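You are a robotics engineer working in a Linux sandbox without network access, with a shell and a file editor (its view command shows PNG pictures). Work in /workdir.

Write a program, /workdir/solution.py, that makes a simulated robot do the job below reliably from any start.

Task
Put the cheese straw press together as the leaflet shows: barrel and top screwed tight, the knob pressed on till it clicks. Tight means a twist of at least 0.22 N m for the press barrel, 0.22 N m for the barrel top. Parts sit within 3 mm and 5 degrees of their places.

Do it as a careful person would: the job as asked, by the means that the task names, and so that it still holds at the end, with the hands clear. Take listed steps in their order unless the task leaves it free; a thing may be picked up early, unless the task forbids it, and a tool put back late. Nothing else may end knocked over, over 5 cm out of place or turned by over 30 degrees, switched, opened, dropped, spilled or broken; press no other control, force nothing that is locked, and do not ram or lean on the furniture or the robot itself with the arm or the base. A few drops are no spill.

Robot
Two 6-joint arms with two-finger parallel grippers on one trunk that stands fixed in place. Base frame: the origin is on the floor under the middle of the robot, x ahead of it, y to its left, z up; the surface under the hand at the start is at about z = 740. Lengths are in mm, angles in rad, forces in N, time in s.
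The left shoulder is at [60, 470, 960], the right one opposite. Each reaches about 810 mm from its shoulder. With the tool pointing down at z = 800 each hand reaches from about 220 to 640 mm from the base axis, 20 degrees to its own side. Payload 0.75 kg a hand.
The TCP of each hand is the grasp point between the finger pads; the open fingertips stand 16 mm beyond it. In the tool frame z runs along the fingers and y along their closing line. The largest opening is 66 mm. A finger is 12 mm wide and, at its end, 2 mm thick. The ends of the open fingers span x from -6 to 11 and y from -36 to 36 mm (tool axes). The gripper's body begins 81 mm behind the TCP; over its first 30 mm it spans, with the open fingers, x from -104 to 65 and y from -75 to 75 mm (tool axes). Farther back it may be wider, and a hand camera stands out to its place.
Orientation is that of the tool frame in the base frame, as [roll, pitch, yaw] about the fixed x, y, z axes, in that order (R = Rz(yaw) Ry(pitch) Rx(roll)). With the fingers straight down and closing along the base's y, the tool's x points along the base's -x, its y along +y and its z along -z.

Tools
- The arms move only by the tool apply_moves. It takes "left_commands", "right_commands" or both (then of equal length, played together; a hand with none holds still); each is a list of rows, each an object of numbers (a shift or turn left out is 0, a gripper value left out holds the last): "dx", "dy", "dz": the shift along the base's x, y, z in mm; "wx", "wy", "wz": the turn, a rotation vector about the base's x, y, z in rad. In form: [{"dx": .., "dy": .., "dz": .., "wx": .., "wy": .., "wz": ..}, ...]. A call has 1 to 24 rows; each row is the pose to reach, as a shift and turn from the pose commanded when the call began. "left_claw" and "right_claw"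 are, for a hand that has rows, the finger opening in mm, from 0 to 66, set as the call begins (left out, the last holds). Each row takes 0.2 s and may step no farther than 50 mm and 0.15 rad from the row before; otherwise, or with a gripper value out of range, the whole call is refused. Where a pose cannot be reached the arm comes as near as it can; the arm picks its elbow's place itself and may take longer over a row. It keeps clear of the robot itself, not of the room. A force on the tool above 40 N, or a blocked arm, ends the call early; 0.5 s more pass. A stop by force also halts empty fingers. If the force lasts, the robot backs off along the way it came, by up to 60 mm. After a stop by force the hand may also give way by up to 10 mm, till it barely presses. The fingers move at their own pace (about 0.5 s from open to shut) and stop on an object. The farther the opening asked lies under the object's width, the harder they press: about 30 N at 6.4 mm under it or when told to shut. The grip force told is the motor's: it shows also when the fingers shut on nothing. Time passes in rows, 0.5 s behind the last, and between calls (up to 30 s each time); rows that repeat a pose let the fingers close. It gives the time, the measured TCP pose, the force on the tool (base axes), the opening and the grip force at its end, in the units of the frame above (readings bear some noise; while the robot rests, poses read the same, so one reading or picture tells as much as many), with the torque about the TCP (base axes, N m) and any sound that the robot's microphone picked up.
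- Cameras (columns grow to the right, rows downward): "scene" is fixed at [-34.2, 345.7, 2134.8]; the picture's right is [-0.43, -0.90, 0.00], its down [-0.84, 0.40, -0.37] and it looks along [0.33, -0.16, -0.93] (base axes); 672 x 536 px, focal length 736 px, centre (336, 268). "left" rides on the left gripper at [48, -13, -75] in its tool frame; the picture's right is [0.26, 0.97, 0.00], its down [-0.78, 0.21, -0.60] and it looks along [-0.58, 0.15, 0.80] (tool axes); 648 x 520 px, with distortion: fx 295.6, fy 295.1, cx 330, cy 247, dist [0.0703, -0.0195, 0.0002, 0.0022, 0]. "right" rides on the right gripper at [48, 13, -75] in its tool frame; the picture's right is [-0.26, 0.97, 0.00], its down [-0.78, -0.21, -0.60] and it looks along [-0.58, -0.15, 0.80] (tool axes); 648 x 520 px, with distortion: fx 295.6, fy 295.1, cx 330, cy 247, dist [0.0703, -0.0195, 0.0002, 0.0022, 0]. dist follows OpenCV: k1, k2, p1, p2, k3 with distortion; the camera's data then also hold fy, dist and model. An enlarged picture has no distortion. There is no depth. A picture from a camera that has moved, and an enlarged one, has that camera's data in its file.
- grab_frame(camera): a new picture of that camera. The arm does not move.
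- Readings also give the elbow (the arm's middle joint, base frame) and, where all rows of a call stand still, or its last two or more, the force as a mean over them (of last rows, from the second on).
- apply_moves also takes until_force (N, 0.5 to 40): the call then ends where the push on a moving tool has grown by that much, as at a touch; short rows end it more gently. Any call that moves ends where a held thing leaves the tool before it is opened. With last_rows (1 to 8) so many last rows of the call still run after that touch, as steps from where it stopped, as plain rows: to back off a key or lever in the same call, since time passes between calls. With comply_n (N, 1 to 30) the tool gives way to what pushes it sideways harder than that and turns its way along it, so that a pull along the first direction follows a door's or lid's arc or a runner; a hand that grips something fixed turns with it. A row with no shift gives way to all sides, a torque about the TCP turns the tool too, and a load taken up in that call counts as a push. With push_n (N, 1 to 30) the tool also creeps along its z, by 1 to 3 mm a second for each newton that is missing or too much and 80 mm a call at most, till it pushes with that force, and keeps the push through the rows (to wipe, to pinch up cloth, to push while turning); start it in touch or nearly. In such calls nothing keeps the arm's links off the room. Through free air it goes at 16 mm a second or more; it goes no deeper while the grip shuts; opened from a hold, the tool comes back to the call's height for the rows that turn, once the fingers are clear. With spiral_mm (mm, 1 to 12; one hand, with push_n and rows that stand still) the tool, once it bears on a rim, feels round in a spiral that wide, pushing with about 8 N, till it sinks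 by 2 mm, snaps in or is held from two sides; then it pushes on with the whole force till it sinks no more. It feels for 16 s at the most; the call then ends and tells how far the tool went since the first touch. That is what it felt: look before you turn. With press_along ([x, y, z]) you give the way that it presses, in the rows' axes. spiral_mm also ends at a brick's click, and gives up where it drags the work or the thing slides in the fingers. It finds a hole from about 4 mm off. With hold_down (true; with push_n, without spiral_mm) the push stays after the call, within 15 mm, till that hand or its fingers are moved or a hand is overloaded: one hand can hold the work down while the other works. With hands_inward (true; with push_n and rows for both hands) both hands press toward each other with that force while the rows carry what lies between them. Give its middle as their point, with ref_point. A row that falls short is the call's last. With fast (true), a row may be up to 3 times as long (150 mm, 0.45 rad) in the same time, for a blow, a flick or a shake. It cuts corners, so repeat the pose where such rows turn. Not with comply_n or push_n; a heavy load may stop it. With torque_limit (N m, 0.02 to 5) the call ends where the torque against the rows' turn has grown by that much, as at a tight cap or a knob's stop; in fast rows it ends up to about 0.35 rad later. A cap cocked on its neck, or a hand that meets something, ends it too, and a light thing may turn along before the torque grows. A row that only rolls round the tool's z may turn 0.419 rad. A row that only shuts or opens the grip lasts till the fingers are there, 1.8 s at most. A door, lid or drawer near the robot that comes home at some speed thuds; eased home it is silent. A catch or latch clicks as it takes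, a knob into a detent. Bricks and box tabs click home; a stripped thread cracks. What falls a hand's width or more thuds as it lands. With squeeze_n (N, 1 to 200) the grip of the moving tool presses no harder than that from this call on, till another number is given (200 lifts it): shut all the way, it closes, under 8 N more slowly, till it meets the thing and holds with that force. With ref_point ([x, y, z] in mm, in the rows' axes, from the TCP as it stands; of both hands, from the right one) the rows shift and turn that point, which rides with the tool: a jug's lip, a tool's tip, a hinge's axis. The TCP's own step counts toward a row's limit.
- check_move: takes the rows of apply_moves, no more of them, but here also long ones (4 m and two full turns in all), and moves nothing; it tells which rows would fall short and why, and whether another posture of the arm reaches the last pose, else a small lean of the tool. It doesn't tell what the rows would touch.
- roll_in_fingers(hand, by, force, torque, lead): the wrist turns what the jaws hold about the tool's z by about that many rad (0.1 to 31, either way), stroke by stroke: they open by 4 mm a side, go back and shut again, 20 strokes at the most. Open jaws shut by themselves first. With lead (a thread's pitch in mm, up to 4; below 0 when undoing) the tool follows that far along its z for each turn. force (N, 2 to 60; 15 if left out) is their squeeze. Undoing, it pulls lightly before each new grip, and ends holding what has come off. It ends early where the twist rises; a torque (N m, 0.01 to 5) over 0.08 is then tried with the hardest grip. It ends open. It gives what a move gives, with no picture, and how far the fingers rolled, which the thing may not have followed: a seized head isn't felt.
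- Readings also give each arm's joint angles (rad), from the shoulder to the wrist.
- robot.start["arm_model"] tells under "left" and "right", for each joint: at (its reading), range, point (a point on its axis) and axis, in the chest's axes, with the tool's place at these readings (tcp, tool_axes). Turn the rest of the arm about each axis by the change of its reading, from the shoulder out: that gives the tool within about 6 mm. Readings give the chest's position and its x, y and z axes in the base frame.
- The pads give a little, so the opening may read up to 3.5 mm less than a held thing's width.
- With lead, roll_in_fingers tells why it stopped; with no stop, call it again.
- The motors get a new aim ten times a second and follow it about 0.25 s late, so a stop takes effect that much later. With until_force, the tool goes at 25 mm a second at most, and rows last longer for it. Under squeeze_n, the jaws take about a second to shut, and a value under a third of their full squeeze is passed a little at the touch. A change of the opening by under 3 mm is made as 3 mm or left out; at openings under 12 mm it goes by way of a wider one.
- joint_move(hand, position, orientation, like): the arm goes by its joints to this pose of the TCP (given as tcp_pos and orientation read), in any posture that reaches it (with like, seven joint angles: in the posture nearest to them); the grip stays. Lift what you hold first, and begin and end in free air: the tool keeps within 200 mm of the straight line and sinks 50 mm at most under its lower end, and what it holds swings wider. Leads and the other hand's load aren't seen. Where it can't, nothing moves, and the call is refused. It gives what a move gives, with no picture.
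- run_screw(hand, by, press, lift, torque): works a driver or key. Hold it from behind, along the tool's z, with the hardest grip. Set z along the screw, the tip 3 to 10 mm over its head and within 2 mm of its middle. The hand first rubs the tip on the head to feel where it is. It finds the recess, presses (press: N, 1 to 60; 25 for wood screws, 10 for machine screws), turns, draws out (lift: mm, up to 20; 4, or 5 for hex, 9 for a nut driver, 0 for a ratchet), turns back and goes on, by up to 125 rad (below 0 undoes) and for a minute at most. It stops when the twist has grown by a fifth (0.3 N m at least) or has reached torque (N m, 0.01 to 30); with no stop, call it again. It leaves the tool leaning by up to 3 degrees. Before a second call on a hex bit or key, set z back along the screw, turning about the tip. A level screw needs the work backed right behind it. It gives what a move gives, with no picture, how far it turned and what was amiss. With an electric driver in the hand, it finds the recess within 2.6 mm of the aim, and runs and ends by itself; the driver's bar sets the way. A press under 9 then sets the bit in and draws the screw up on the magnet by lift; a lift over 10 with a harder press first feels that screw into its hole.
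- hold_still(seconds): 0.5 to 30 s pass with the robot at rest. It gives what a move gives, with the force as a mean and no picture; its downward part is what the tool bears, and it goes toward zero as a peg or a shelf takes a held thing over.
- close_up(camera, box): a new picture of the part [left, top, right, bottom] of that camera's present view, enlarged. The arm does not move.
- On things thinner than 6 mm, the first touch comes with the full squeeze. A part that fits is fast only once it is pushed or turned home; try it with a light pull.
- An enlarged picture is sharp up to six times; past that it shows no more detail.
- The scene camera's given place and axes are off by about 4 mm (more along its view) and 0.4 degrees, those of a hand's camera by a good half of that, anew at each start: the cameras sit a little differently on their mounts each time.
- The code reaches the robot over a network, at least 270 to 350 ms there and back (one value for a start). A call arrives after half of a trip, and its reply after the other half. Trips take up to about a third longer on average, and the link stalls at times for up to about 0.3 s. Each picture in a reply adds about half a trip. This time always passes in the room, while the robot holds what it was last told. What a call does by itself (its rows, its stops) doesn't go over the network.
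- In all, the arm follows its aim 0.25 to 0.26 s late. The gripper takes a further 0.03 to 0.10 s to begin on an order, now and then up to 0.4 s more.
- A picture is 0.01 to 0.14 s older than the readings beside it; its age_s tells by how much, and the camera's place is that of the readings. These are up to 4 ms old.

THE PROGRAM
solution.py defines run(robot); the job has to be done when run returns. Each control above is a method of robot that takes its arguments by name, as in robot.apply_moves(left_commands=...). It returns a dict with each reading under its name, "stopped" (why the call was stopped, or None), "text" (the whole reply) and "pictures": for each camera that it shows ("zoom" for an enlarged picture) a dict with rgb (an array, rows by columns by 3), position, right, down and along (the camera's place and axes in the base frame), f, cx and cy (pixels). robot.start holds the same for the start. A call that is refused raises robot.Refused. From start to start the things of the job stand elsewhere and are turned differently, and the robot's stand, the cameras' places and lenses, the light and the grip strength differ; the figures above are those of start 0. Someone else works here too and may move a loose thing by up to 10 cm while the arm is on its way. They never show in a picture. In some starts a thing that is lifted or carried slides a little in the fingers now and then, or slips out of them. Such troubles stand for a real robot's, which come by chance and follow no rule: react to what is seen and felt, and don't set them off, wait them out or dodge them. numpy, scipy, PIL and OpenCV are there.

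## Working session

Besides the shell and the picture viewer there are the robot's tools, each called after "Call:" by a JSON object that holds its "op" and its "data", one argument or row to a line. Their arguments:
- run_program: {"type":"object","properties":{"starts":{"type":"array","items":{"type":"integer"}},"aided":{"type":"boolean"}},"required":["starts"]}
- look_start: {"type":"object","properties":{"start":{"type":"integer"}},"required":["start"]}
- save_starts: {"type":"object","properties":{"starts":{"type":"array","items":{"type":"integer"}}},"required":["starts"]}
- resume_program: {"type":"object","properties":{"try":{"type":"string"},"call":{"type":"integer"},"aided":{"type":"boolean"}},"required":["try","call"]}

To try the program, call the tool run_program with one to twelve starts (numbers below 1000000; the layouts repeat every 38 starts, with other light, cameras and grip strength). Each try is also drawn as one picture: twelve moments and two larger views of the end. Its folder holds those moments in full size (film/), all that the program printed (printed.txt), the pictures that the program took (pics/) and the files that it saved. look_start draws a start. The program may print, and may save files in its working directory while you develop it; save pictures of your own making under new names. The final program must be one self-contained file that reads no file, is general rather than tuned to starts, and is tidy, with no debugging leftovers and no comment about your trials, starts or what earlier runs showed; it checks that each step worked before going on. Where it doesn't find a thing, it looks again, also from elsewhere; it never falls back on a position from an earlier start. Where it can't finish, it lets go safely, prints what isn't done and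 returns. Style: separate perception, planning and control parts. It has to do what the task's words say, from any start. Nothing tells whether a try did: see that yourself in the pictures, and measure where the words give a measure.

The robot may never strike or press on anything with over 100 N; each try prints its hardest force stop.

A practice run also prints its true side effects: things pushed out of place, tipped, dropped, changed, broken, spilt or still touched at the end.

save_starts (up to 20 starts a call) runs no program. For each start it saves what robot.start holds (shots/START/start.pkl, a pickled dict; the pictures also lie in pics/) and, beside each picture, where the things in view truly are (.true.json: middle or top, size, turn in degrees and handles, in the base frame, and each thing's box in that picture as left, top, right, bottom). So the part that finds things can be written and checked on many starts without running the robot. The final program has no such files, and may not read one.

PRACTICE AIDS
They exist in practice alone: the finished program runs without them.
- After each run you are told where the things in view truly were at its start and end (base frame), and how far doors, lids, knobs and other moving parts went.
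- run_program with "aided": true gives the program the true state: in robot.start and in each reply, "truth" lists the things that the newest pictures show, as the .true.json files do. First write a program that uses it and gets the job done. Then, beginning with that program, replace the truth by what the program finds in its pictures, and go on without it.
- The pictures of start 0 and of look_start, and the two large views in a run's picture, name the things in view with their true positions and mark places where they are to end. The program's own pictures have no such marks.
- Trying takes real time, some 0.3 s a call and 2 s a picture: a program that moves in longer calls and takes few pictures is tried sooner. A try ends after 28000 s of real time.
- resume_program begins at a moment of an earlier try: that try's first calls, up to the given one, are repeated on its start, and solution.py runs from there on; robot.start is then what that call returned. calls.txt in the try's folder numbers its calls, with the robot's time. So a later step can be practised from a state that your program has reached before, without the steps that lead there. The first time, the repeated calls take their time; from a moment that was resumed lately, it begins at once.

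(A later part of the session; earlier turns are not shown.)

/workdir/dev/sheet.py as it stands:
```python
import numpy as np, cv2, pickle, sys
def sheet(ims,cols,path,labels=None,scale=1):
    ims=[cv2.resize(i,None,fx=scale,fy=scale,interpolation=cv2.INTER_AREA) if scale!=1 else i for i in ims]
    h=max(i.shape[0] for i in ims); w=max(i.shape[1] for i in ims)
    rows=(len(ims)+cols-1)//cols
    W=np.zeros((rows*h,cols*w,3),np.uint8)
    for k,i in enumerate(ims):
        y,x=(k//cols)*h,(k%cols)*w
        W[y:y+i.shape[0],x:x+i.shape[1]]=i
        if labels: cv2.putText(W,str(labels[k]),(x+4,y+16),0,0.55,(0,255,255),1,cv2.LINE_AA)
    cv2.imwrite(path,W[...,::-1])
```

```bash
cd /workdir; cat src/00_geometry.py src/10_kinematics.py src/30_views.py
```

```text
"""Assemble the cheese straw press with two arms.

The file has four parts: geometry and models, perception, planning and control, followed by the
job itself.  Lengths are in mm, angles in rad, and poses are 4 x 4 matrices in the base frame.
"""
import itertools
import math

import cv2
import numpy as np
from scipy.optimize import least_squares
from scipy.spatial import ConvexHull

cv2.setNumThreads(1)

HANDS = ("left", "right")
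UP = np.array([0.0, 0.0, 1.0])
TABLE_Z = 740.0


class Trouble(Exception):
    """A step did not work out; the message says what was seen or felt."""


# ======================================================================================
# Geometry
# ======================================================================================

def norm(v):
    return math.sqrt(float(np.dot(v, v)))


def unit(v):
    v = np.asarray(v, float)
    return v / max(norm(v), 1e-12)


def angle_between(a, b):
    return math.acos(min(1.0, max(-1.0, float(unit(a) @ unit(b)))))


def heading(azimuth):
    return np.array([math.cos(azimuth), math.sin(azimuth), 0.0])


def rotation(vector):
    return cv2.Rodrigues(np.asarray(vector, float))[0]


def rotation_vector(matrix):
    skew = 0.5 * np.array([matrix[2, 1] - matrix[1, 2], matrix[0, 2] - matrix[2, 0],
                           matrix[1, 0] - matrix[0, 1]])
    sine, cosine = norm(skew), 0.5 * (np.trace(matrix[:3, :3]) - 1.0)
    if sine < 1e-4 and cosine < 0:
        return cv2.Rodrigues(np.ascontiguousarray(matrix[:3, :3]))[0].ravel()
    return skew * (math.atan2(sine, cosine) / sine if sine > 1e-9 else 1.0)


def rot_y(angle):
    c, s = math.cos(angle), math.sin(angle)
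    return np.array([[c, 0.0, s], [0.0, 1.0, 0.0], [-s, 0.0, c]])


def rot_z(angle):
    c, s = math.cos(angle), math.sin(angle)
    return np.array([[c, -s, 0.0], [s, c, 0.0], [0.0, 0.0, 1.0]])


def turn_onto(a, b):
    """The smallest rotation that takes direction a to direction b."""
    axis = np.cross(a, b)
    if norm(axis) < 1e-9:
        axis = np.cross(a, [1.0, 0.0, 0.0] if abs(a[0]) < 0.9 else [0.0, 1.0, 0.0])
    return rotation(unit(axis) * angle_between(a, b))


def pose(position=(0.0, 0.0, 0.0), axes=None):
    result = np.eye(4)
    result[:3, 3] = position
    if axes is not None:
        result[:3, :3] = axes
    return result


def inverse(frame):
    return pose(-frame[:3, :3].T @ frame[:3, 3], frame[:3, :3].T)


def transform(frame, points):
    return np.asarray(points, float) @ frame[:3, :3].T + frame[:3, 3]


def shifted(frame, shift):
    return pose(frame[:3, 3] + shift, frame[:3, :3])


def nudge(step):
    """The pose given by three shifts and a rotation vector."""
    return pose(step[:3], rotation(step[3:6]))


def difference(a, b):
    """Shift and rotation vector, in base axes, that lead from pose a to pose b."""
    return np.concatenate([b[:3, 3] - a[:3, 3], rotation_vector(b[:3, :3] @ a[:3, :3].T)])


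def blend(a, b, share):
    step = difference(a, b) * share
    return pose(a[:3, 3] + step[:3], rotation(step[3:]) @ a[:3, :3])


def from_rpy(rpy):
    return rot_z(rpy[2]) @ rot_y(rpy[1]) @ rotation([rpy[0], 0.0, 0.0])


def to_rpy(axes):
    return [math.atan2(axes[2, 1], axes[2, 2]), math.asin(min(1.0, max(-1.0, -axes[2, 0]))),
            math.atan2(axes[1, 0], axes[0, 0])]


def orthonormal(axes):
    left, _, right = np.linalg.svd(np.asarray(axes, float))
    return left @ right


def tool_axes(azimuth, tilt=0.0, roll=0.0):
    """Fingers leaning from straight down towards the azimuth; at roll 0 the camera trails."""
    return rot_z(azimuth) @ rot_y(math.pi - tilt) @ rot_z(roll)


# ======================================================================================
# Models: the arms
# ======================================================================================

class Kinematics:
    """One arm: where its joint readings put the tool, given the errors of its build."""

    UPPER_ARM = np.array([59.55, 0.0, 300.0])
    FOREARM = 300.0
    HAND = 199.8
    REAL_JOINTS = [0, 1, 3, 4, 5, 6]

    def __init__(self, start, hand):
        model = start["arm_model"][hand]
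        chest = np.round(start["chest position"], 0)
        self.read_stand = pose(chest + model["point"][1])
        self.sense = float(np.sign(model["axis"][0][2]))
        self.low, self.high = np.array(model["range"])[self.REAL_JOINTS].T
        tool = pose(chest + model["tcp"], orthonormal(np.array(model["tool_axes"]).T))
        self.read_mount = inverse(tool) @ picture_pose(start["pictures"][hand])
        self.set_errors(np.zeros(18))

    def set_errors(self, errors):
        """Six joint offsets, the arm's place on the trunk and the camera's place on its mount."""
        self.offset = errors[:6]
        self.stand = self.read_stand @ nudge(errors[6:12])
        self.shoulder = self.stand[:3, 3]
        self.mount = self.read_mount @ nudge(errors[12:18])

    def chain(self, joints):
        """The six joint axes, the elbow, the wrist and the tool's pose."""
        q = joints + self.offset
        waist = self.stand[:3, :3] @ rot_z(self.sense * q[0])
        upper = waist @ rot_y(q[1])
        fore = upper @ rot_y(q[2])
        rolled = fore @ rot_z(self.sense * q[3])
        tool = rolled @ rot_y(q[4]) @ rot_z(self.sense * q[5])
        elbow = self.shoulder + upper @ self.UPPER_ARM
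        wrist = elbow + fore[:, 2] * self.FOREARM
        axes = np.array([self.sense * waist[:, 2], waist[:, 1], waist[:, 1], self.sense * fore[:, 2],
                         rolled[:, 1], self.sense * tool[:, 2]])
        return axes, elbow, wrist, pose(wrist + tool[:, 2] * self.HAND, tool)

    def forward(self, joints):
        return self.chain(joints)[3]

    def jacobian(self, joints, point=None):
        axes, elbow, wrist, tool = self.chain(joints)
        point = tool[:3, 3] if point is None else point
        pivots = np.array([self.shoulder, self.shoulder, elbow, wrist, wrist, wrist])
        return np.vstack([np.cross(axes, point - pivots).T, axes.T])

    def weight_torques(self, joints):
        """What the arm's own weight puts on each joint, in N m."""
        axes, elbow, wrist, tool = self.chain(joints)
        pivots = np.array([self.shoulder, self.shoulder, elbow, wrist, wrist, wrist])
        masses = ((1, 0.79, 0.32 * self.shoulder + 0.68 * elbow), (2, 0.73, 0.37 * elbow + 0.63 * wrist),
                  (5, 0.72, wrist + 112.0 * tool[:3, 2]))
        torques = np.zeros(6)
        for last, mass, place in masses:
            torques[:last + 1] += (9.81e-3 * mass * np.cross(axes, place - pivots) @ -UP)[:last + 1]
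        return torques

    def solve(self, tool, near=None):
        """Joints for a pose with the elbow up, whatever their ranges; None if it is too far."""
        tool = inverse(self.stand) @ tool
        reach = tool[:3, 3] - tool[:3, 2] * self.HAND
        upper, span = norm(self.UPPER_ARM), norm(reach)
        if not 20.0 < span < upper + self.FOREARM - 0.01:
            return None
        crank = math.atan2(self.UPPER_ARM[0], self.UPPER_ARM[2])
        waist = math.atan2(reach[1], reach[0])
        lift = (math.atan2(math.hypot(reach[0], reach[1]), reach[2]) - crank
                - math.acos((upper ** 2 + span ** 2 - self.FOREARM ** 2) / (2 * upper * span)))
        bend = math.pi + crank - math.acos(
            (upper ** 2 + self.FOREARM ** 2 - span ** 2) / (2 * upper * self.FOREARM))
        m = (rot_z(waist) @ rot_y(lift + bend)).T @ tool[:3, :3]
        side = -1.0 if near is not None and near[4] + self.offset[4] < 0 else 1.0
        joints = np.array([self.sense * waist, lift, bend,
                           self.sense * math.atan2(side * m[1, 2], side * m[0, 2]),
                           side * math.acos(min(1.0, max(-1.0, m[2, 2]))),
                           self.sense * math.atan2(side * m[2, 1], -side * m[2, 0])]) - self.offset
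        if near is not None:
            joints[[3, 5]] += 2 * math.pi * np.round((near[[3, 5]] - joints[[3, 5]]) / (2 * math.pi))
        return joints

    def room(self, joints):
        """How far each joint is from the nearer end of its range."""
        return np.minimum(joints - self.low, self.high - joints)


def picture_pose(picture):
    axes = np.stack([picture["right"], picture["down"], picture["along"]], axis=1)
    return pose(picture["position"], orthonormal(axes))


# ======================================================================================
# Perception: pictures
# ======================================================================================

class View:
    """An undistorted picture and the best known pose of the camera that took it."""

    def __init__(self, picture, camera, nominal=None, joints=None):
        self.rgb = np.asarray(picture["rgb"], np.uint8)
        self.size = np.array(self.rgb.shape[1::-1])
        self.focal = float(picture["f"])
        self.centre = np.array([picture["cx"], picture["cy"]]) - 0.5
        self.camera = camera
        self.joints = joints
        self.read_frame = picture_pose(picture)
        self.frame = self.read_frame
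        self.tool = None
        if nominal is not None:
            self.drift = inverse(nominal.forward(joints) @ nominal.read_mount) @ self.read_frame
            self.drift = nominal.read_mount @ self.drift @ inverse(nominal.read_mount)
        self.screens = []
        self._shades = {}

    @property
    def eye(self):
        return self.frame[:3, 3]

    def project(self, points, frame=None):
        frame = self.frame if frame is None else frame
        local = (np.asarray(points, float) - frame[:3, 3]) @ frame[:3, :3]
        depth = np.maximum(local[..., 2:], 1e-3)
        return local[..., :2] / depth * self.focal + self.centre

    def rays(self, pixels, frame=None):
        frame = self.frame if frame is None else frame
        flat = (np.asarray(pixels, float) - self.centre) / self.focal
        return flat @ frame[:3, :2].T + frame[:3, 2]

    def on_plane(self, pixels, origin, normal, frame=None):
        frame = self.frame if frame is None else frame
        rays = self.rays(pixels, frame)
        return frame[:3, 3] + rays * ((origin - frame[:3, 3]) @ normal / (rays @ normal))[..., None]

    def inside(self, pixels, border=0.0):
        return np.all((pixels >= border) & (pixels <= self.size - 1 - border), axis=-1)

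    def scale_at(self, point):
        """Pixels per mm."""
        return self.focal / max(float((point - self.eye) @ self.frame[:3, 2]), 1.0)

    def shades(self, level=0):
        """The picture on a scale where a step counts alike in light and shade, halved level times."""
        if level not in self._shades:
            if level == 0:
                self._shades[0] = np.log(self.rgb.astype(np.float32) + 25.0)
            else:
                self._shades[level] = cv2.pyrDown(self.shades(level - 1))
        return self._shades[level]


def sample(image, pixels, border=cv2.BORDER_REPLICATE):
    """The image's values at a two-dimensional array of pixel positions."""
    grid = np.ascontiguousarray(np.clip(pixels, -3e4, 3e4), np.float32)
    return cv2.remap(image, grid, None, cv2.INTER_LINEAR, borderMode=border)


def place_view(view, kin):
    """Correct a hand camera's read pose by the arm's known errors."""
    view.tool = kin.forward(view.joints) @ view.drift
    view.frame = view.tool @ kin.mount


def lens_of(picture):
    matrix = np.array([[picture["f"], 0.0, picture["cx"] - 0.5],
                       [0.0, picture.get("fy", picture["f"]), picture["cy"] - 0.5], [0.0, 0.0, 1.0]])
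    return matrix, np.asarray(picture.get("dist", np.zeros(5)), float)


def undistorted(picture):
    matrix, distortion = lens_of(picture)
    square = matrix.copy()
    square[1, 1] = square[0, 0]
    return dict(picture, rgb=cv2.undistort(np.asarray(picture["rgb"], np.uint8), matrix, distortion, None, square))


def zoom_box(picture, points, margin):
    """The part of a camera's view that holds points given in the camera's frame."""
    size = np.array(np.shape(picture["rgb"])[1::-1], float)
    depth = np.maximum(points[:, 2:], 20.0)
    flat = np.clip(np.vstack([points[:, :2] - margin, points[:, :2] + margin]) / np.vstack([depth, depth]), -1.3, 1.3)
    pixels = cv2.projectPoints(np.c_[flat, np.ones(len(flat))], np.zeros(3), np.zeros(3), *lens_of(picture))[0][:, 0]
    low, high = np.clip(pixels.min(axis=0), 0, size), np.clip(pixels.max(axis=0), 0, size)
    span = size * np.clip(np.max((high - low) / size), 1 / 6, 1.0)
    corner = np.clip((low + high - span) / 2, 0, size - span)
    return [int(round(v)) for v in (*corner, *(corner + span))]
```

```bash
cd /workdir; cat src/35_calibration.py src/60_control.py
```

```text
# ======================================================================================
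# Perception: calibrating the arms and cameras on the leaflet's print
# ======================================================================================

LEAFLET_WIDTH, LEAFLET_LENGTH, LEAFLET_DEPTH = 420.0, 305.0, 195.0
LEAFLET_LEAN = math.radians(30.0)
ARM_SPREAD = np.array([0.015, 0.007, 0.007, 0.04, 0.035, 0.045] + [2.5, 2.5, 1.5, 0.006, 0.006, 0.001]
                      + [2.2, 2.2, 3.5] + [0.004] * 3)
SCENE_SPREAD = np.array([4.0, 4.0, 8.0, 0.007, 0.007, 0.007])
VIEW_SPREAD = np.array([0.12] * 3 + [0.0003] * 3)


def leaflet_frame(x, y, yaw=0.0, lean=LEAFLET_LEAN):
    """Origin in the middle of the foot; x to the reader's right, y up the page, z to the reader."""
    back = heading(yaw)
    right, up = np.cross(back, UP), back * math.sin(lean) + UP * math.cos(lean)
    return pose([x, y, TABLE_Z], np.stack([right, up, np.cross(right, up)], axis=1))


def page_grid(sheet, left, right, bottom, top, step=1.0):
    u, v = np.meshgrid(np.arange(left, right, step), np.arange(top, bottom, -step))
    return transform(sheet, np.stack([u, v, np.zeros_like(u)], axis=-1))


def page_picture(view, grid):
    """The grey picture as it falls on the page, with its light evened out."""
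    gray = cv2.cvtColor(view.rgb, cv2.COLOR_RGB2GRAY)
    gray = sample(gray, view.project(grid)).astype(np.float32)
    paper = cv2.GaussianBlur(cv2.dilate(gray, np.ones((15, 15), np.uint8)), (0, 0), 9)
    return np.clip(230.0 * gray / np.maximum(paper, 60.0), 0, 255).astype(np.uint8)


def guess_leaflet(view):
    """Where a page that faces the robot holds the most print in the scene picture."""
    best = (-1.0, None)
    for x in np.arange(560.0, 800.0, 30.0):
        grid = page_grid(leaflet_frame(x, 200.0), -750, 750, 0, LEAFLET_LENGTH, 2.0)
        page = page_picture(view, grid).astype(np.float32)
        ink = (np.abs(page - cv2.GaussianBlur(page, (0, 0), 2)) > 12) & view.inside(view.project(grid))
        energy = np.convolve(ink.sum(axis=0), np.ones(int(LEAFLET_WIDTH / 2)), "same")
        if energy.max() > best[0]:
            best = (energy.max(), leaflet_frame(x, grid[0, int(energy.argmax()), 1]))
    return best[1]


def band_pass(gray, blur):
    gray = gray.astype(np.float32)
    return cv2.GaussianBlur(gray, (0, 0), blur) - cv2.GaussianBlur(gray, (0, 0), 5.0)


def follow_patches(first, second, corners, half=12, reach=4):
    """Where the patches round the first image's corners lie in the second, and how alike they are."""
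    moved, likeness = corners.copy(), np.zeros(len(corners))
    for k, (u, v) in enumerate(corners.astype(int)):
        wide = half + reach
        score = cv2.matchTemplate(second[v - wide:v + wide + 1, u - wide:u + wide + 1],
                                  first[v - half:v + half + 1, u - half:u + half + 1], cv2.TM_CCOEFF_NORMED)
        row, column = np.unravel_index(score.argmax(), score.shape)
        if 0 < row < 2 * reach and 0 < column < 2 * reach:
            s = score[row - 1:row + 2, column - 1:column + 2].astype(float)
            twist = (s[0, 0] + s[2, 2] - s[0, 2] - s[2, 0]) / 4
            curve = np.array([[s[1, 0] + s[1, 2] - 2 * s[1, 1], twist], [twist, s[0, 1] + s[2, 1] - 2 * s[1, 1]]])
            if np.linalg.eigvalsh(curve)[1] < -0.01:
                slope = np.array([s[1, 2] - s[1, 0], s[2, 1] - s[0, 1]]) / 2
                moved[k] += np.array([column, row]) - reach - np.linalg.solve(curve, slope)
                likeness[k] = s[1, 1]
    return moved, likeness


def match_print(reference, views, sheet):
    """Corners of the print in the reference view, and where each other view shows them."""
    grid = page_grid(sheet, -330, 330, -70, LEAFLET_LENGTH + 70)
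    sift, matcher = cv2.SIFT_create(1200), cv2.BFMatcher()
    master = page_picture(reference, grid)
    master_keys, master_marks = sift.detectAndCompute(master, None)
    soft_master = band_pass(master, 1.7)
    corners = cv2.goodFeaturesToTrack(soft_master, 240, 0.01, 12, blockSize=11).reshape(-1, 2)
    corners = corners[np.all((corners > 20) & (corners < np.array(master.shape[::-1]) - 20), axis=1)]

    def to_pixels(view, spots):
        return view.project(sample(grid.astype(np.float32), spots[None])[0])

    matches = []
    for view in views:
        page = page_picture(view, grid)
        keys, marks = sift.detectAndCompute(page, None)
        if marks is None or len(keys) < 20:
            continue
        pairs = [a for a, b in matcher.knnMatch(master_marks, marks, 2) if a.distance < 0.8 * b.distance]
        if len(pairs) < 15:
            continue
        warp, agree = cv2.findHomography(np.float32([master_keys[p.queryIdx].pt for p in pairs]),
                                         np.float32([keys[p.trainIdx].pt for p in pairs]), cv2.RANSAC, 3.0)
        if warp is None or agree.sum() < 15:
            continue
        aligned = cv2.warpPerspective(page, warp, page.shape[::-1], flags=cv2.INTER_LINEAR | cv2.WARP_INVERSE_MAP)
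        moved, likeness = follow_patches(soft_master, band_pass(aligned, 1.3), corners)
        pixels = to_pixels(view, cv2.perspectiveTransform(moved[None], warp)[0])
        good = np.flatnonzero((likeness > 0.85) & view.inside(pixels, 8))
        if len(good) < 30:
            continue
        agree = cv2.findHomography(corners[good], moved[good], cv2.RANSAC, 1.0)[1].ravel() > 0
        if agree.sum() >= 25:
            matches.append((view, to_pixels(reference, corners[good[agree]]), pixels[good[agree]]))
    return matches


def calibrate(reference, matches, kins, sheet):
    """Set the arms' errors so that all views agree on a flat page.

    Returns the scene camera's correction, the page's frame and the misfit that is left (pixels).
    """
    spread = np.concatenate([ARM_SPREAD, ARM_SPREAD, SCENE_SPREAD, [80.0, 0.3, 0.0005]]
                            + [VIEW_SPREAD] * len(matches))
    errors_of = {"left": slice(0, 18), "right": slice(18, 36)}
    shared = 45

    def unpack(scaled):
        values = scaled * spread
        for hand in HANDS:
            kins[hand].set_errors(values[errors_of[hand]])
        page = leaflet_frame(sheet[0, 3] + values[42], sheet[1, 3], values[43], LEAFLET_LEAN + values[44])
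        return nudge(values[36:42]), page, values[shared:].reshape(-1, 6)

    def misfits(scaled):
        scene_error, page, slack = unpack(scaled)
        result = []
        for (view, seen_first, seen), own in zip(matches, slack):
            place_view(view, kins[view.camera])
            spots = reference.on_plane(seen_first, page[:3, 3], page[:3, 2], reference.read_frame @ scene_error)
            result.append((view.project(spots, view.frame @ nudge(own)) - seen).ravel())
        return np.concatenate(result)

    starts = np.cumsum([0] + [2 * len(m[2]) for m in matches])
    scaled = np.zeros(len(spread))
    for noise in (20.0, 5.0, 1.0, 0.3, 0.2, 0.2, 0.2):
        misfit = misfits(scaled)
        jacobian = np.zeros((len(misfit), len(scaled)))
        for k in range(shared + 6):
            columns = [k] if k < shared else list(range(k, len(scaled), 6))
            probe = scaled.copy()
            probe[columns] += 1e-3
            change = (misfits(probe) - misfit) / 1e-3
            if k < shared:
                jacobian[:, k] = change
            else:
                for index, column in enumerate(columns):
                    jacobian[starts[index]:starts[index + 1], column] = change[starts[index]:starts[index + 1]]
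        weight = 1.0 / (noise ** 2 + misfit ** 2 / 4.0)
        trust = np.ones(len(scaled))
        trust[shared:] = np.repeat(1.0 / np.maximum(1.0, np.sum(scaled[shared:].reshape(-1, 6) ** 2, axis=1) / 12.0), 6)
        scaled -= np.linalg.solve(jacobian.T @ (jacobian * weight[:, None]) + np.diag(trust),
                                  jacobian.T @ (weight * misfit) + trust * scaled)
    misfit = float(np.median(np.abs(misfits(scaled))))
    scene_error, page, slack = unpack(scaled)
    return scene_error, page, misfit, slack


def centre_leaflet(sheet, views):
    """Slide the page's frame sideways onto the pale band that the leaflet makes above the table."""
    grid = page_grid(sheet, -450, 450, 10, 110, 2.0)
    votes, counts = np.zeros(grid.shape[1]), np.full(grid.shape[1], 1e-6)
    for view in views:
        pixels = view.project(grid)
        colour = sample(view.rgb, pixels).astype(np.float32) + 10.0
        seen = view.inside(pixels) & (colour.max(axis=2) > 80)
        if seen[:, 180:270].mean() < 0.3:
            continue
        blueness = np.log(colour[..., 2] / colour[..., 0])
        paper = np.percentile(blueness[:, 180:270][seen[:, 180:270]], 60)
        votes += (seen & (blueness > paper - 0.2)).sum(axis=0)
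        counts += seen.sum(axis=0)
    score = np.convolve(votes / counts, np.ones(int(LEAFLET_WIDTH / 2)), "same")
    return shifted(sheet, sheet[:3, 0] * (2.0 * int(score.argmax()) - 450.0))


# ======================================================================================
# Control: the arms
# ======================================================================================

ROW_KEYS = ("dx", "dy", "dz", "wx", "wy", "wz")
STIFFNESS = np.array([43.0, 265.0, 227.0, 10.4, 37.0, 10.4])
FAST, BRISK, SLOW, CREEP = (40.0, 0.125), (22.0, 0.08), (8.0, 0.04), (2.0, 0.012)


class Arm:
    """One arm's readings and its aim, which has to lead the soft joints by their sag and friction."""

    def __init__(self, rig, hand):
        self.rig, self.hand = rig, hand
        self.nominal = Kinematics(rig.robot.start, hand)
        self.kin = Kinematics(rig.robot.start, hand)
        self.held = None
        self.friction_trim = np.zeros(6)
        self.read(rig.robot.start)
        self.lose_aim()

    def read(self, reply):
        rough = np.array(reply[self.hand + "_joint angles"])[Kinematics.REAL_JOINTS]
        read = pose(reply[self.hand + "_tcp_pos"], from_rpy(reply[self.hand + "_orientation"]))
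        weight = np.array([0.01] * 3 + [1.0] * 3)
        self.joints = rough + np.linalg.lstsq(
            np.vstack([self.nominal.jacobian(rough) * weight[:, None], np.eye(6)]),
            np.concatenate([difference(self.nominal.forward(rough), read) * weight, np.zeros(6)]), rcond=None)[0]
        self.force = np.array(reply.get(self.hand + "_mean force", reply[self.hand + "_ft_force"]))
        self.torque = np.array(reply[self.hand + "_torque"])
        self.opening = reply[self.hand + "_opening"]
        self.grip = reply[self.hand + "_finger_force"]

    @property
    def tool(self):
        return self.kin.forward(self.joints)

    def lose_aim(self):
        """After a stop the aim is known only as far as the readings tell."""
        self.aim = self.joints + self.lead(self.joints, np.zeros(6))
        self.doubt = np.array([0.008, 0.015, 0.01, 0.008, 0.008, 0.01]) ** 2

    def lead(self, joints, direction):
        """How far the aim has to lie ahead of joints that move in this direction."""
        load = self.kin.weight_torques(joints)
        sag = np.array([0.0, -0.005 - 0.0026 * load[1], -0.0055, -0.012 * load[3], 0.0015 - 0.011 * load[4], 0.0])
        friction = np.array([0.0025, 0.006 + 0.002 * abs(load[1]), 0.0075, 0.0028, 0.0036, 0.0028])
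        return sag + (friction + self.friction_trim) * direction

    def strain(self, joints, force, point=None):
        """The further lead with which the tool pushes with a force (N) at a point."""
        return self.kin.jacobian(joints, point)[:3].T @ np.asarray(force, float) / 1000.0 / STIFFNESS

    def send(self, aims, claw=None, **options):
        """Play aims as rows, with more rows where a step is too long; tells why it stopped, if it did."""
        poses = [self.nominal.forward(self.aim)]
        steps = [self.aim]
        for aim in aims:
            step = difference(poses[-1], self.nominal.forward(aim))
            count = int(max(norm(step[:3]) / 47.0, norm(step[3:]) / 0.145)) + 1
            steps += list(np.linspace(steps[-1], aim, count + 1)[1:])
            poses += [self.nominal.forward(q) for q in steps[-count:]]
        if claw is not None:
            options[self.hand + "_claw"] = float(np.clip(claw, 0.0, 66.0))
        for first in range(0, len(steps) - 1, 24):
            rows = [dict(zip(ROW_KEYS, map(float, difference(poses[first], p)))) for p in poses[first + 1:first + 25]]
            reply = self.rig.call("apply_moves", **{self.hand + "_commands": rows}, **options)
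            if reply["stopped"]:
                self.lose_aim()
                if "now the measured one" in reply["text"]:
                    self.aim = self.joints.copy()
                return reply["stopped"]
            self.aim = steps[first + len(rows)]
        return None

    def pace_path(self, path, pace):
        """Joints along a path, one for each row, gathering and losing speed gently."""
        poses = [self.nominal.forward(q) for q in path]
        steps = [difference(a, b) for a, b in zip(poses, poses[1:])]
        cost = [max(norm(s[:3]) / pace[0], norm(s[3:]) / pace[1], np.abs(b - a).max() / (1.5 * pace[1]), 1e-6)
                for s, a, b in zip(steps, path, path[1:])]
        along = np.concatenate([[0.0], np.cumsum(cost)])
        for count in itertools.count(1):
            speeds = np.minimum(1.0, np.minimum(0.5 * np.arange(1, count + 1), 0.3 * np.arange(count, 0, -1)))
            if speeds.sum() >= along[-1]:
                marks = np.cumsum(speeds) * along[-1] / speeds.sum()
                return np.array([np.interp(marks, along, column) for column in np.array(path).T]).T

    def follow(self, path, pace=FAST, claw=None, rest=2, free=True, push=None, **options):
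        """Take the joints along a path from where they are; in free air, learn from where they end."""
        begin = self.joints
        rows = self.pace_path([begin] + list(path), pace)
        direction, turning_point, aims = np.zeros(6), begin.copy(), []
        for joints in rows:
            moved = joints - turning_point
            fresh = np.abs(moved) > 0.0015
            direction[fresh] = np.sign(moved[fresh])
            turning_point[fresh] = joints[fresh]
            aims.append(joints + self.lead(joints, direction) + (0.0 if push is None else self.strain(joints, push)))
        stopped = self.send(aims + aims[-1:] * rest, claw, **options)
        if stopped is None and free and rest > 0:
            self.learn(rows[-1] - self.joints, direction, np.abs(rows[-1] - begin))
        return stopped

    def learn(self, shortfall, direction, travel):
        """Book what the joints fell short by on the aim, and a little of it on their friction."""
        self.doubt += (0.0005 + 0.003 * np.minimum(travel.max() / 0.3, 1.0)) ** 2
        sliding = (travel > 0.012) & (self.doubt < 0.006 ** 2)
        gain = self.doubt / (self.doubt + np.where(travel > 0.012, 0.0022, 0.008) ** 2)
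        self.aim = self.aim - gain * shortfall
        self.doubt *= 1.0 - gain
        self.friction_trim = np.clip(self.friction_trim + 0.12 * sliding * direction * shortfall, -0.002, 0.004)

    def straight(self, goal, begin=None):
        """Joints along the straight way to a pose."""
        joints = self.joints if begin is None else begin
        first = self.kin.forward(joints)
        step = difference(first, goal)
        count = int(max(norm(step[:3]) / 10.0, norm(step[3:]) / 0.06)) + 1
        path = []
        for k in range(count):
            joints = self.kin.solve(blend(first, goal, (k + 1) / count), joints)
            if joints is None or self.kin.room(joints).min() < 0.0:
                raise Trouble("the %s hand cannot go straight on from here" % self.hand)
            path.append(joints)
        return path

    def glide(self, goal, pace=BRISK, **options):
        return self.follow(self.straight(goal), pace, **options)

    def set_claw(self, opening, **options):
        rows = 2 + int(abs(self.opening - opening) / 25.0)
        return self.send([self.joints + self.lead(self.joints, np.zeros(6))] * rows, opening, **options)


class Rig:
    """The link to the robot: its arms, its cameras and its microphone."""

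    def __init__(self, robot):
        self.robot = robot
        self.arms = {hand: Arm(self, hand) for hand in HANDS}
        self.scene_error = np.eye(4)
        self.reply = robot.start

    def call(self, tool, **arguments):
        self.reply = getattr(self.robot, tool)(**arguments)
        for arm in self.arms.values():
            arm.read(self.reply)
        return self.reply

    def camera_frame(self, camera):
        if camera == "scene":
            return picture_pose(self.robot.start["pictures"]["scene"]) @ self.scene_error
        return self.arms[camera].tool @ self.arms[camera].kin.mount

    def look(self, camera, points=None, margin=0.0):
        """A picture, enlarged to take in just these points and a margin (mm) round them."""
        lens = self.robot.start["pictures"][camera]
        if points is None:
            picture = undistorted(self.robot.grab_frame(camera=camera)["pictures"][camera])
        else:
            box = zoom_box(lens, transform(inverse(self.camera_frame(camera)), np.atleast_2d(points)), margin)
            picture = self.robot.close_up(camera=camera, box=box)["pictures"]["zoom"]
        if camera == "scene":
            view = View(picture, camera)
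            view.frame = view.read_frame @ self.scene_error
        else:
            arm = self.arms[camera]
            view = View(picture, camera, arm.nominal, arm.joints)
            place_view(view, arm.kin)
        return view
```

```bash
cd /workdir; cat dev/load.py dev/exp.py
```

```text
import sys,pickle,glob,time
sys.path.insert(0,'/workdir/dev')
for _f in sorted(glob.glob('/workdir/src/*.py')): exec(compile(open(_f).read(),_f,'exec'))
from sheet import sheet as mksheet
np.set_printoptions(precision=2,suppress=True,linewidth=200)
def undist(pic):
    if 'dist' not in pic: return pic
    K=np.array([[pic['f'],0,pic['cx']-.5],[0,pic['fy'],pic['cy']-.5],[0,0,1]]); N=K.copy(); N[1,1]=N[0,0]
    p=dict(pic); p['rgb']=cv2.undistort(pic['rgb'],K,pic['dist'],None,N); return p
def oldview(l,S):
    h=l['cam']
    if h=='scene': return View(l['pic'],h)
    return View(undist(l['pic']),h,Kinematics(S,h),np.array(l['read'][h][h+'_joint angles'])[Kinematics.REAL_JOINTS])
def errors_of(k):
    a=inverse(k.read_stand)@k.stand; b=inverse(k.read_mount)@k.mount
    return np.r_[k.offset,a[:3,3],rotation_vector(a),b[:3,3],rotation_vector(b)]
def startof(s): return pickle.load(open(f'/workdir/shots/{s}/start.pkl','rb'))
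"""Experiment base: src + cached calibration + logging."""
import sys; sys.path.insert(0,'/workdir/dev')
from load import *
import os
np.set_printoptions(precision=2,suppress=True,linewidth=220)
def key(S): return '%.1f_%.1f'%(S['left_tcp_pos'][0],S['pictures']['scene']['position'][0])
PARK=np.array([-0.9,-0.5,1.9,0,1.6,0])
SHOTS=[]
def setup(robot):
    rig=Rig(robot); c=pickle.load(open('/workdir/dev/cal/%s.pkl'%key(robot.start),'rb'))
    for h in HANDS: rig.arms[h].kin.set_errors(c[h])
    rig.scene_error=c['scene']; rig.st=c['start']
    rig.truth={t['name'].split()[-1]:t for t in robot.start.get('truth',[])}
    return rig,rig.arms['left'],rig.arms['right']
def lift(a,z=1080,pace=FAST): T=a.tool; return a.glide(pose([T[0,3],T[1,3],z],T[:3,:3]),pace)
def go(a,q,pace=FAST,**k):
    if np.shape(q)==(4,4): q=a.kin.solve(q,a.joints)
    assert a.kin.room(q).min()>0,q
    return a.follow(list(np.linspace(a.joints,q,12)[1:]),pace,**k)
def shot(rig,tag,cam,pts=None,margin=0):
    v=rig.look(cam,pts,margin); SHOTS.append(dict(tag=tag,view=dict(v.__dict__),tools={h:a.tool for h,a in rig.arms.items()},open={h:a.opening for h,a in rig.arms.items()}))
    pickle.dump(SHOTS,open('shots.pkl','wb')); return v
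def loadshots(p):
    out=[]
    for s in pickle.load(open(p,'rb')):
        v=View.__new__(View); v.__dict__.update(s['view']); v.tag=s['tag']; v.tools=s['tools']; v.open=s['open']; out.append(v)
    return out
def rep(a,t,goal=None): print('%-14s'%t,'t %.0f'%a.rig.reply['time'],'tcp',a.tool[:3,3],'' if goal is None else difference(goal,a.tool)*[1,1,1,57,57,57],'lag',((a.aim-a.joints)*1e3).round(0),'F',a.force.round(1),'M',a.torque,'open',a.opening,a.grip,a.rig.reply.get('stopped') or '',[l for l in a.rig.reply['text'].split('\n') if not l.startswith(('left_','right_','time','chest','left joints','right joints'))] or '')
def cam_pose(a,eye,target,spin=0.,pix=(0.0,-0.25)):
    """tool pose that puts the camera at eye with target at normalised pixel pix; spin 0: picture-down = world up (fingers down)"""
    z=unit(np.asarray(target,float)-eye); y=unit(UP-z*z[2]); x=np.cross(y,z)
    Rr=np.stack([x,y,z],1)@rot_z(spin)@turn_onto(unit([pix[0],pix[1],1]),UP)
    return pose(eye,Rr)@inverse(a.kin.mount)
def ortho(v,O,ex,ey,xr,yr,res,step=10,gamma=1.0,lab=2):
    X,Y=np.meshgrid(np.arange(xr[0],xr[1],1/res),np.arange(yr[1],yr[0],-1/res))
    im=sample(v.rgb,v.project(O+X[...,None]*ex+Y[...,None]*ey),cv2.BORDER_CONSTANT)
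    im=(255*(im/255.)**gamma).astype(np.uint8); g=im.copy()
    for x in range(int(np.ceil(xr[0]/step))*step,int(xr[1])+1,step):
        u=int(round((x-xr[0])*res)); cv2.line(g,(u,0),(u,9999),(0,255,255) if x%(5*step) else (255,0,255),1)
    for y in range(int(np.ceil(yr[0]/step))*step,int(yr[1])+1,step):
        u=int(round((yr[1]-y)*res)); cv2.line(g,(0,u),(9999,u),(0,255,255) if y%(5*step) else (255,0,255),1)
    im=cv2.addWeighted(im,.7,g,.3,0)
    for x in range(int(np.ceil(xr[0]/step/lab))*step*lab,int(xr[1])+1,step*lab): cv2.putText(im,str(x),(int((x-xr[0])*res)-8,12),0,.35,(255,0,0))
    for y in range(int(np.ceil(yr[0]/step/lab))*step*lab,int(yr[1])+1,step*lab): cv2.putText(im,str(y),(0,int((yr[1]-y)*res)+4),0,.35,(255,0,0))
    return im
def high(a,P,z,ax):
    p=np.array([P[0],P[1],z]); d=unit((a.kin.shoulder-p)*[1,1,0])
    while a.kin.solve(pose(p-d*12,ax)) is None: p=p+d*5
    return pose(p,ax)
def down_axes(a,P,roll=0.,tilt=0.):
    d=P-a.kin.shoulder; return tool_axes(math.atan2(d[1],d[0]),tilt,roll)
def truth(rig,cam='scene'):
    rr=rig.robot.grab_frame(camera=cam)
    for t in rr['truth']: rig.truth[t['name'].split()[-1]]=t
    return rig.truth
def tr_s(rig,*names): return ' | '.join('%s %s yaw %s tilt %s'%(n,rig.truth[n]['centre'],rig.truth[n]['yaw'],rig.truth[n]['tilt']) for n in names)
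def settle(a,G,tol=0.6,n=3,back=None):
    for k in range(n):
        e=difference(G,a.tool)
        if norm(e[:2])<tol and abs(e[2])<1.5: break
        if back is not None: a.follow(a.straight(shifted(G,back))+[a.kin.solve(G,a.joints)],SLOW)
        else: a.glide(G,SLOW)
def pick(A,name,depth,tilt=0.,roll=0.,tip=16):
    rig=A.rig
    for k in range(3):
        t=rig.truth[name]; P=np.array(t['centre']); top=t['foot_top_z'][1]
        ax=down_axes(A,P,roll,tilt)
        if name=='yoke':
            az=math.radians(t['yaw'])
            if math.cos(az)<0: az-=math.pi
            ax=tool_axes(az)
        G=pose(np.array([P[0],P[1],top-depth])-ax@[2.5,0,tip],ax); w=min(66,t['size'][1]+14)
        if k==0: go(A,high(A,P,1000,ax),claw=w)
        A.glide(shifted(G,[0,0,60]),FAST,rest=0); A.glide(shifted(G,[0,0,depth+12]),BRISK); truth(rig,A.hand)
        if norm(np.array(rig.truth[name]['centre'])-P)>3: print('moved'); continue
        A.glide(G,SLOW); A.set_claw(0); A.set_claw(0); rep(A,'grip '+name,G)
        if A.opening>5: break
        A.set_claw(w); A.glide(shifted(G,[0,0,60])); truth(rig,A.hand)
    truth(rig,A.hand); P=np.array(rig.truth[name]['centre']); P[2]=rig.truth[name]['foot_top_z'][0]
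    hold=inverse(A.tool)@pose(P); hold[1,3]=0 if abs(hold[1,3])<2 else hold[1,3]; print('hold',hold[:3,3])
    A.glide(shifted(A.tool,[0,0,40])); A.glide(high(A,P,930+top-740,ax),BRISK); A.hold=hold; A.w=w
    return hold
def over(A,foot,roll=0.,tilt=0.):
    ax=down_axes(A,np.array(foot),roll,tilt); return pose(foot-ax@A.hold[:3,3],ax)
def put(A,foot,tilt=0.,up=25):
    G=over(A,np.array(foot,float),0,tilt); go(A,high(A,foot,G[2,3]+170,G[:3,:3])); A.glide(shifted(G,[0,0,up]),FAST); A.glide(shifted(G,[0,0,-1]),SLOW); rep(A,'put',G)
    A.set_claw(A.w); A.glide(shifted(G,[0,0,50])); A.glide(high(A,foot,1020,G[:3,:3]))
class Resumed:
    def __init__(s,robot,st): s.r=robot; s.start=dict(startof(st)); s.start.update({k:v for k,v in robot.start.items() if k not in('pictures','arm_model','chest position')})
    def __getattr__(s,n): return getattr(s.r,n)
def resume(robot,st):
    S=startof(st); rb=Resumed(robot,st); now=rb.start; rb.start=S; rig,L,R=setup(rb); rig.reply=now
    for a in (L,R): a.read(now); a.lose_aim()
    truth(rig); return rig,L,R
GAUGE=np.array([-1.6,-2,0])
def tpos(rig,n): t=rig.truth[n]; return np.array([t['centre'][0],t['centre'][1],t['foot_top_z'][0]])+GAUGE
def align(L,name,target,z,roll=0.,off=(0,0,0)):
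    rig=L.rig; truth(rig); C=tpos(rig,target)*[1,1,0]+off
    G=over(L,C+[0,0,z],roll); go(L,shifted(G,[0,0,30])); L.glide(shifted(G,[0,0,20])); truth(rig,'left')
    L.hold=inverse(L.tool)@pose(tpos(rig,name)); C=tpos(rig,target)*[1,1,0]+off; G=over(L,C+[0,0,z],roll); print('hold',L.hold[:3,3])
    L.glide(shifted(G,[0,0,4]),SLOW); settle(L,shifted(G,[0,0,4]),back=[0,0,8]); rep(L,name+' over',G); truth(rig,'left'); print(tr_s(rig,name,target))
    shot(rig,name+' over','left',C+[0,0,z],45); return G
def sink(L,G,name,target,zs,limit=7):
    for z in zs:
        L.glide(shifted(G,[0,0,z]),CREEP if z>-12 else SLOW,free=False); rep(L,'in %d'%z,G); truth(L.rig,'left'); print('     ',tr_s(L.rig,name,target))
        if L.force[2]>limit: break
def screw(L,name,strokes,push,depth,limit=0.2,other='ring'):
    rig=L.rig
    for stroke in range(strokes):
        L.set_claw(66); truth(rig,'left'); B=tpos(rig,name); B[2]=rig.truth[name]['foot_top_z'][1]
        q=L.kin.solve(pose(B+[0,0,16-depth+6],tool_axes(0)),L.joints); q[5]=-2.9*L.kin.sense; go(L,q); ax=L.kin.forward(q)[:3,:3]
        L.glide(pose(B+[0,0,16-depth],ax),SLOW); L.set_claw(0); L.set_claw(0); rep(L,'grip')
        T0=L.tool
        path=[L.joints]
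        for a in np.linspace(0,5.8,30)[1:]: path.append(L.kin.solve(pose(T0[:3,3]-[0,0,3*a/6.283],T0[:3,:3]@rot_z(a)),path[-1]))
        st=L.follow(path[1:],(20,0.14),free=False,push=[0,0,-push],rest=1,torque_limit=limit); rep(L,'turned'); truth(rig,'left'); print('     q6 %.2f'%L.joints[5],tr_s(rig,name,other))
        if st: return True
```

View /workdir/start0/pics/000_scene.png

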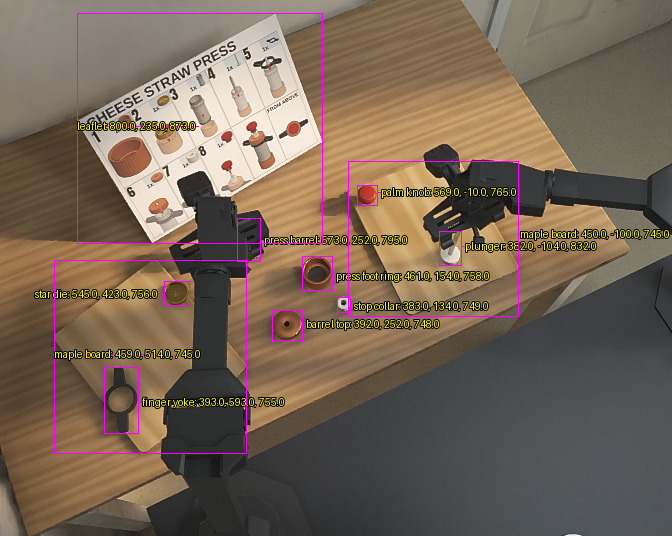

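```bash
cd /workdir; cat dev/portraits.py dev/sheet.py dev/cal3.py; ls runs; ls runs/011* runs/012* runs/013*; cat shots/0/pics/*scene*.true.json | head -80; cat solution.py
```

```text
import sys; sys.path.insert(0,'/workdir/dev')
from exp import *
def side(v,xr,yr,res):
    P=v.part; ez=P[:3,2]; ex=unit(np.cross(ez,v.eye-P[:3,3]))
    return ortho(v,P[:3,3],ex,ez,xr,yr,res,step=2,lab=5)
def raw(p):
    out=[]
    for s in pickle.load(open(p,'rb')):
        v=View.__new__(View); v.__dict__.update(s['view']); v.tag=s['tag']; v.part=s.get('part'); out.append(v)
    return out
V=raw('runs/011_start0/shots.pkl')+raw('runs/012_start0/shots.pkl')+raw('runs/013_start0/shots.pkl')
if __name__=='__main__':
    g=lambda t,k=0:[v for v in V if v.tag==t][k]
    ims=[side(g('ring 0.0 0.0'),(-34,34),(-24,24),13),side(g('die 0.0 0.0'),(-34,34),(-24,24),13),side(g('top 0.0 0.0'),(-34,34),(-24,24),13),side(g('collar 0.0 0.0',-1),(-34,34),(-24,24),13),
     side(g('barrel end -1'),(-34,34),(-62,-14),13),side(g('barrel end 1'),(-34,34),(14,62),13)]
    mksheet(ims,2,'/workdir/pics/b.png')
import numpy as np, cv2, pickle, sys
def sheet(ims,cols,path,labels=None,scale=1):
    ims=[cv2.resize(i,None,fx=scale,fy=scale,interpolation=cv2.INTER_AREA) if scale!=1 else i for i in ims]
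    h=max(i.shape[0] for i in ims); w=max(i.shape[1] for i in ims)
    rows=(len(ims)+cols-1)//cols
    W=np.zeros((rows*h,cols*w,3),np.uint8)
    for k,i in enumerate(ims):
        y,x=(k//cols)*h,(k%cols)*w
        W[y:y+i.shape[0],x:x+i.shape[1]]=i
        if labels: cv2.putText(W,str(labels[k]),(x+4,y+16),0,0.55,(0,255,255),1,cv2.LINE_AA)
    cv2.imwrite(path,W[...,::-1])
from load import *
import os
os.makedirs('/workdir/dev/cal',exist_ok=True)
U=np.array([57.3]*6+[1,1,1,57.3,57.3,57.3]*2)
for st in (18,5,0):
    L=pickle.load(open(f'/workdir/runs/005_start{st}/log.pkl','rb')); S=startof(st)
    V=[oldview(l,S) for l in L]; kins={h:Kinematics(S,h) for h in HANDS}
    sh=guess_leaflet(V[0]); M=match_print(V[1],V[2:],sh)
    se,page,mis,slack=calibrate(V[1],M,kins,sh); print('misfit',mis,'slack',np.median(abs(slack),0)*1.48*[1,1,1,57,57,57],np.flatnonzero(np.sum((slack/VIEW_SPREAD)**2,1)>30))
    for v in V[:2]: v.frame=v.read_frame@se
    page=centre_leaflet(page,[m[0] for m in M]+V[:1])
    print('scene',se[:3,3],np.degrees(rotation_vector(se)),'page',page[:3,3])
    for h in HANDS: print(h,errors_of(kins[h])*U,V[10 if h=='left' else 60].drift[:3,3])
    pickle.dump(dict({h:errors_of(kins[h]) for h in HANDS},scene=se,page=page,start=st),open('/workdir/dev/cal/%s.pkl'%('%.1f_%.1f'%(S['left_tcp_pos'][0],S['pictures']['scene']['position'][0])),'wb'))
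    rng=np.random.default_rng(0)
    for rep in range(3):
        sub=[m for h in HANDS for m in [[m for m in M if m[0].camera==h][i] for i in rng.choice(sum(m[0].camera==h for m in M),9,replace=False)]]
        k2={h:Kinematics(S,h) for h in HANDS}; t=time.time(); calibrate(V[1],sub,k2,sh)
        for h in HANDS:
            q=kins[h].solve(pose([430,150 if h=='left' else -150,780],tool_axes(0)))
            print('   ',h,difference(kins[h].forward(q),k2[h].forward(q))*[1,1,1,57,57,57],k2[h].mount[:3,3]-kins[h].mount[:3,3],round(time.time()-t,1))
002_start0
003_start0
004_start18
005_start0
005_start18
005_start5
006_start0
006_start18
006_start5
007_start0
007_start18
007_start5
008_start0
008_start18
009_start0
009_start18
009_start5
010_start0
010_start18
011_start0
012_start0
013_start0
014_start0
015_start0
016_start0
017_start0
018_start0
019_start0
020_start0
runs/011_start0:
calls.txt
film
film.png
pics
printed.txt
shots.pkl
solution.py

runs/012_start0:
calls.txt
film
film.png
pics
printed.txt
shots.pkl
solution.py

runs/013_start0:
calls.txt
film
film.png
pics
printed.txt
shots.pkl
solution.py
{"time_s": 0.0, "things": [{"name": "press foot ring", "centre": [461.0, 154.0, 758.0], "size": [59.0, 59.0, 36.0], "yaw": -87.0, "tilt": 0, "foot_top_z": [740.0, 776.0], "box": [302, 256, 332, 290]}, {"name": "star die", "centre": [545.0, 423.0, 756.0], "size": [48.0, 48.0, 12.0], "yaw": -83.0, "tilt": 0, "foot_top_z": [750.0, 762.0], "box": [164, 281, 189, 305]}, {"name": "plunger", "centre": [382.0, -104.0, 832.0], "size": [40.0, 40.0, 164.0], "yaw": -62.0, "tilt": 0, "foot_top_z": [750.0, 914.0], "box": [439, 231, 461, 265]}, {"name": "finger yoke", "centre": [393.0, 593.0, 755.0], "size": [124.0, 60.0, 10.0], "yaw": 165.0, "tilt": 0, "foot_top_z": [750.0, 760.0], "box":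 [104, 367, 138, 433]}, {"name": "stop collar", "centre": [383.0, 134.0, 749.0], "size": [26.0, 25.0, 18.0], "yaw": -165.0, "tilt": 0, "foot_top_z": [740.0, 758.0], "box": [337, 297, 350, 312]}, {"name": "press barrel", "centre": [573.0, 252.0, 795.0], "size": [55.0, 55.0, 110.0], "yaw": -56.0, "tilt": 0, "foot_top_z": [740.0, 850.0], "box": [237, 218, 260, 261]}, {"name": "barrel top", "centre": [392.0, 252.0, 748.0], "size": [58.0, 58.0, 17.0], "yaw": 139.0, "tilt": 0, "foot_top_z": [740.0, 757.0], "box": [272, 310, 302, 341]}, {"name": "palm knob", "centre": [569.0, -10.0, 765.0], "size": [40.0, 40.0, 30.0], "yaw": -165.0, "tilt": 0, "foot_top_z": [750.0, 780.0], "box": [357, 185, 377, 205]}, {"name": "maple board", "centre": [450.0, -100.0, 745.0], "size": [250.0, 300.0, 10.0], "yaw": -92.0, "tilt": 0, "foot_top_z": [740.0, 750.0], "box": [348, 161, 518, 316]}, {"name": "maple board", "centre": [459.0, 514.0, 745.0], "size": [250.0, 300.0, 10.0], "yaw": -74.0, "tilt": 0, "foot_top_z": [740.0, 750.0], "box": [54, 260, 246, 453]}, {"name": "leaflet", "centre": [800.0, 235.0, 873.0], "size": [420.0, 193.0, 265.0], "yaw": -81.0, "tilt": 0, "foot_top_z": [740.0, 1005.0], "box": [77, 13, 322, 243]}]}import sys; sys.path.insert(0,'/workdir/dev')
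from exp import *
def run(robot):
    rig,L,R=resume(robot,0); truth(rig,'left'); 
    L.aim=L.joints.copy(); R.aim=R.joints+np.array([0,-29,-7,-2,-4,-7])*1e-3
    q=L.joints.copy(); base=q+L.lead(q,np.zeros(6))
    for a in (0.0,0.01,0.02,0.03,0.04,0.05,0.06,0.07,0.08,0.1,0.12,0.16,0.2,0.3,0.1,0.05,0.0):
        L.send([base+np.eye(6)[5]*a*L.kin.sense]*3); rep(L,'  twist %.2f'%a); truth(rig,'left'); print('     q6 %.3f'%(L.joints[5]-q[5]),'R',R.torque,tr_s(rig,'top','barrel'))
    L.set_claw(66); lift(L,1000); R.set_claw(66); T=R.tool; R.glide(shifted(T,-T[:3,2]*70))
    truth(rig); pick(L,'collar',7); L.glide(high(L,L.tool[:3,3],1000,L.tool[:3,:3]))
    G=align(L,'collar','plunger',919); shot(rig,'collar','right',tpos(rig,'plunger')+[0,0,165],35)
    sink(L,G,'collar','plunger',[-3,-8,-12,-16,-25,-36]); L.set_claw(40); lift(L,1000); truth(rig,'left'); print(tr_s(rig,'collar','plunger','top'))
    R.glide(shifted(R.tool,[0,0,150])); go(R,PARK)
    pick(L,'knob',8); L.glide(high(L,L.tool[:3,3],1000,L.tool[:3,:3]))
    G=align(L,'knob','plunger',919)
    sink(L,G,'knob','plunger',[-2,-4,-6,-8,-10,-12,-14,-16,-18,-20,-22,-24],30)
    L.set_claw(60); lift(L,1000); truth(rig,'left'); print(tr_s(rig,'knob','plunger','collar')); go(L,PARK)
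```

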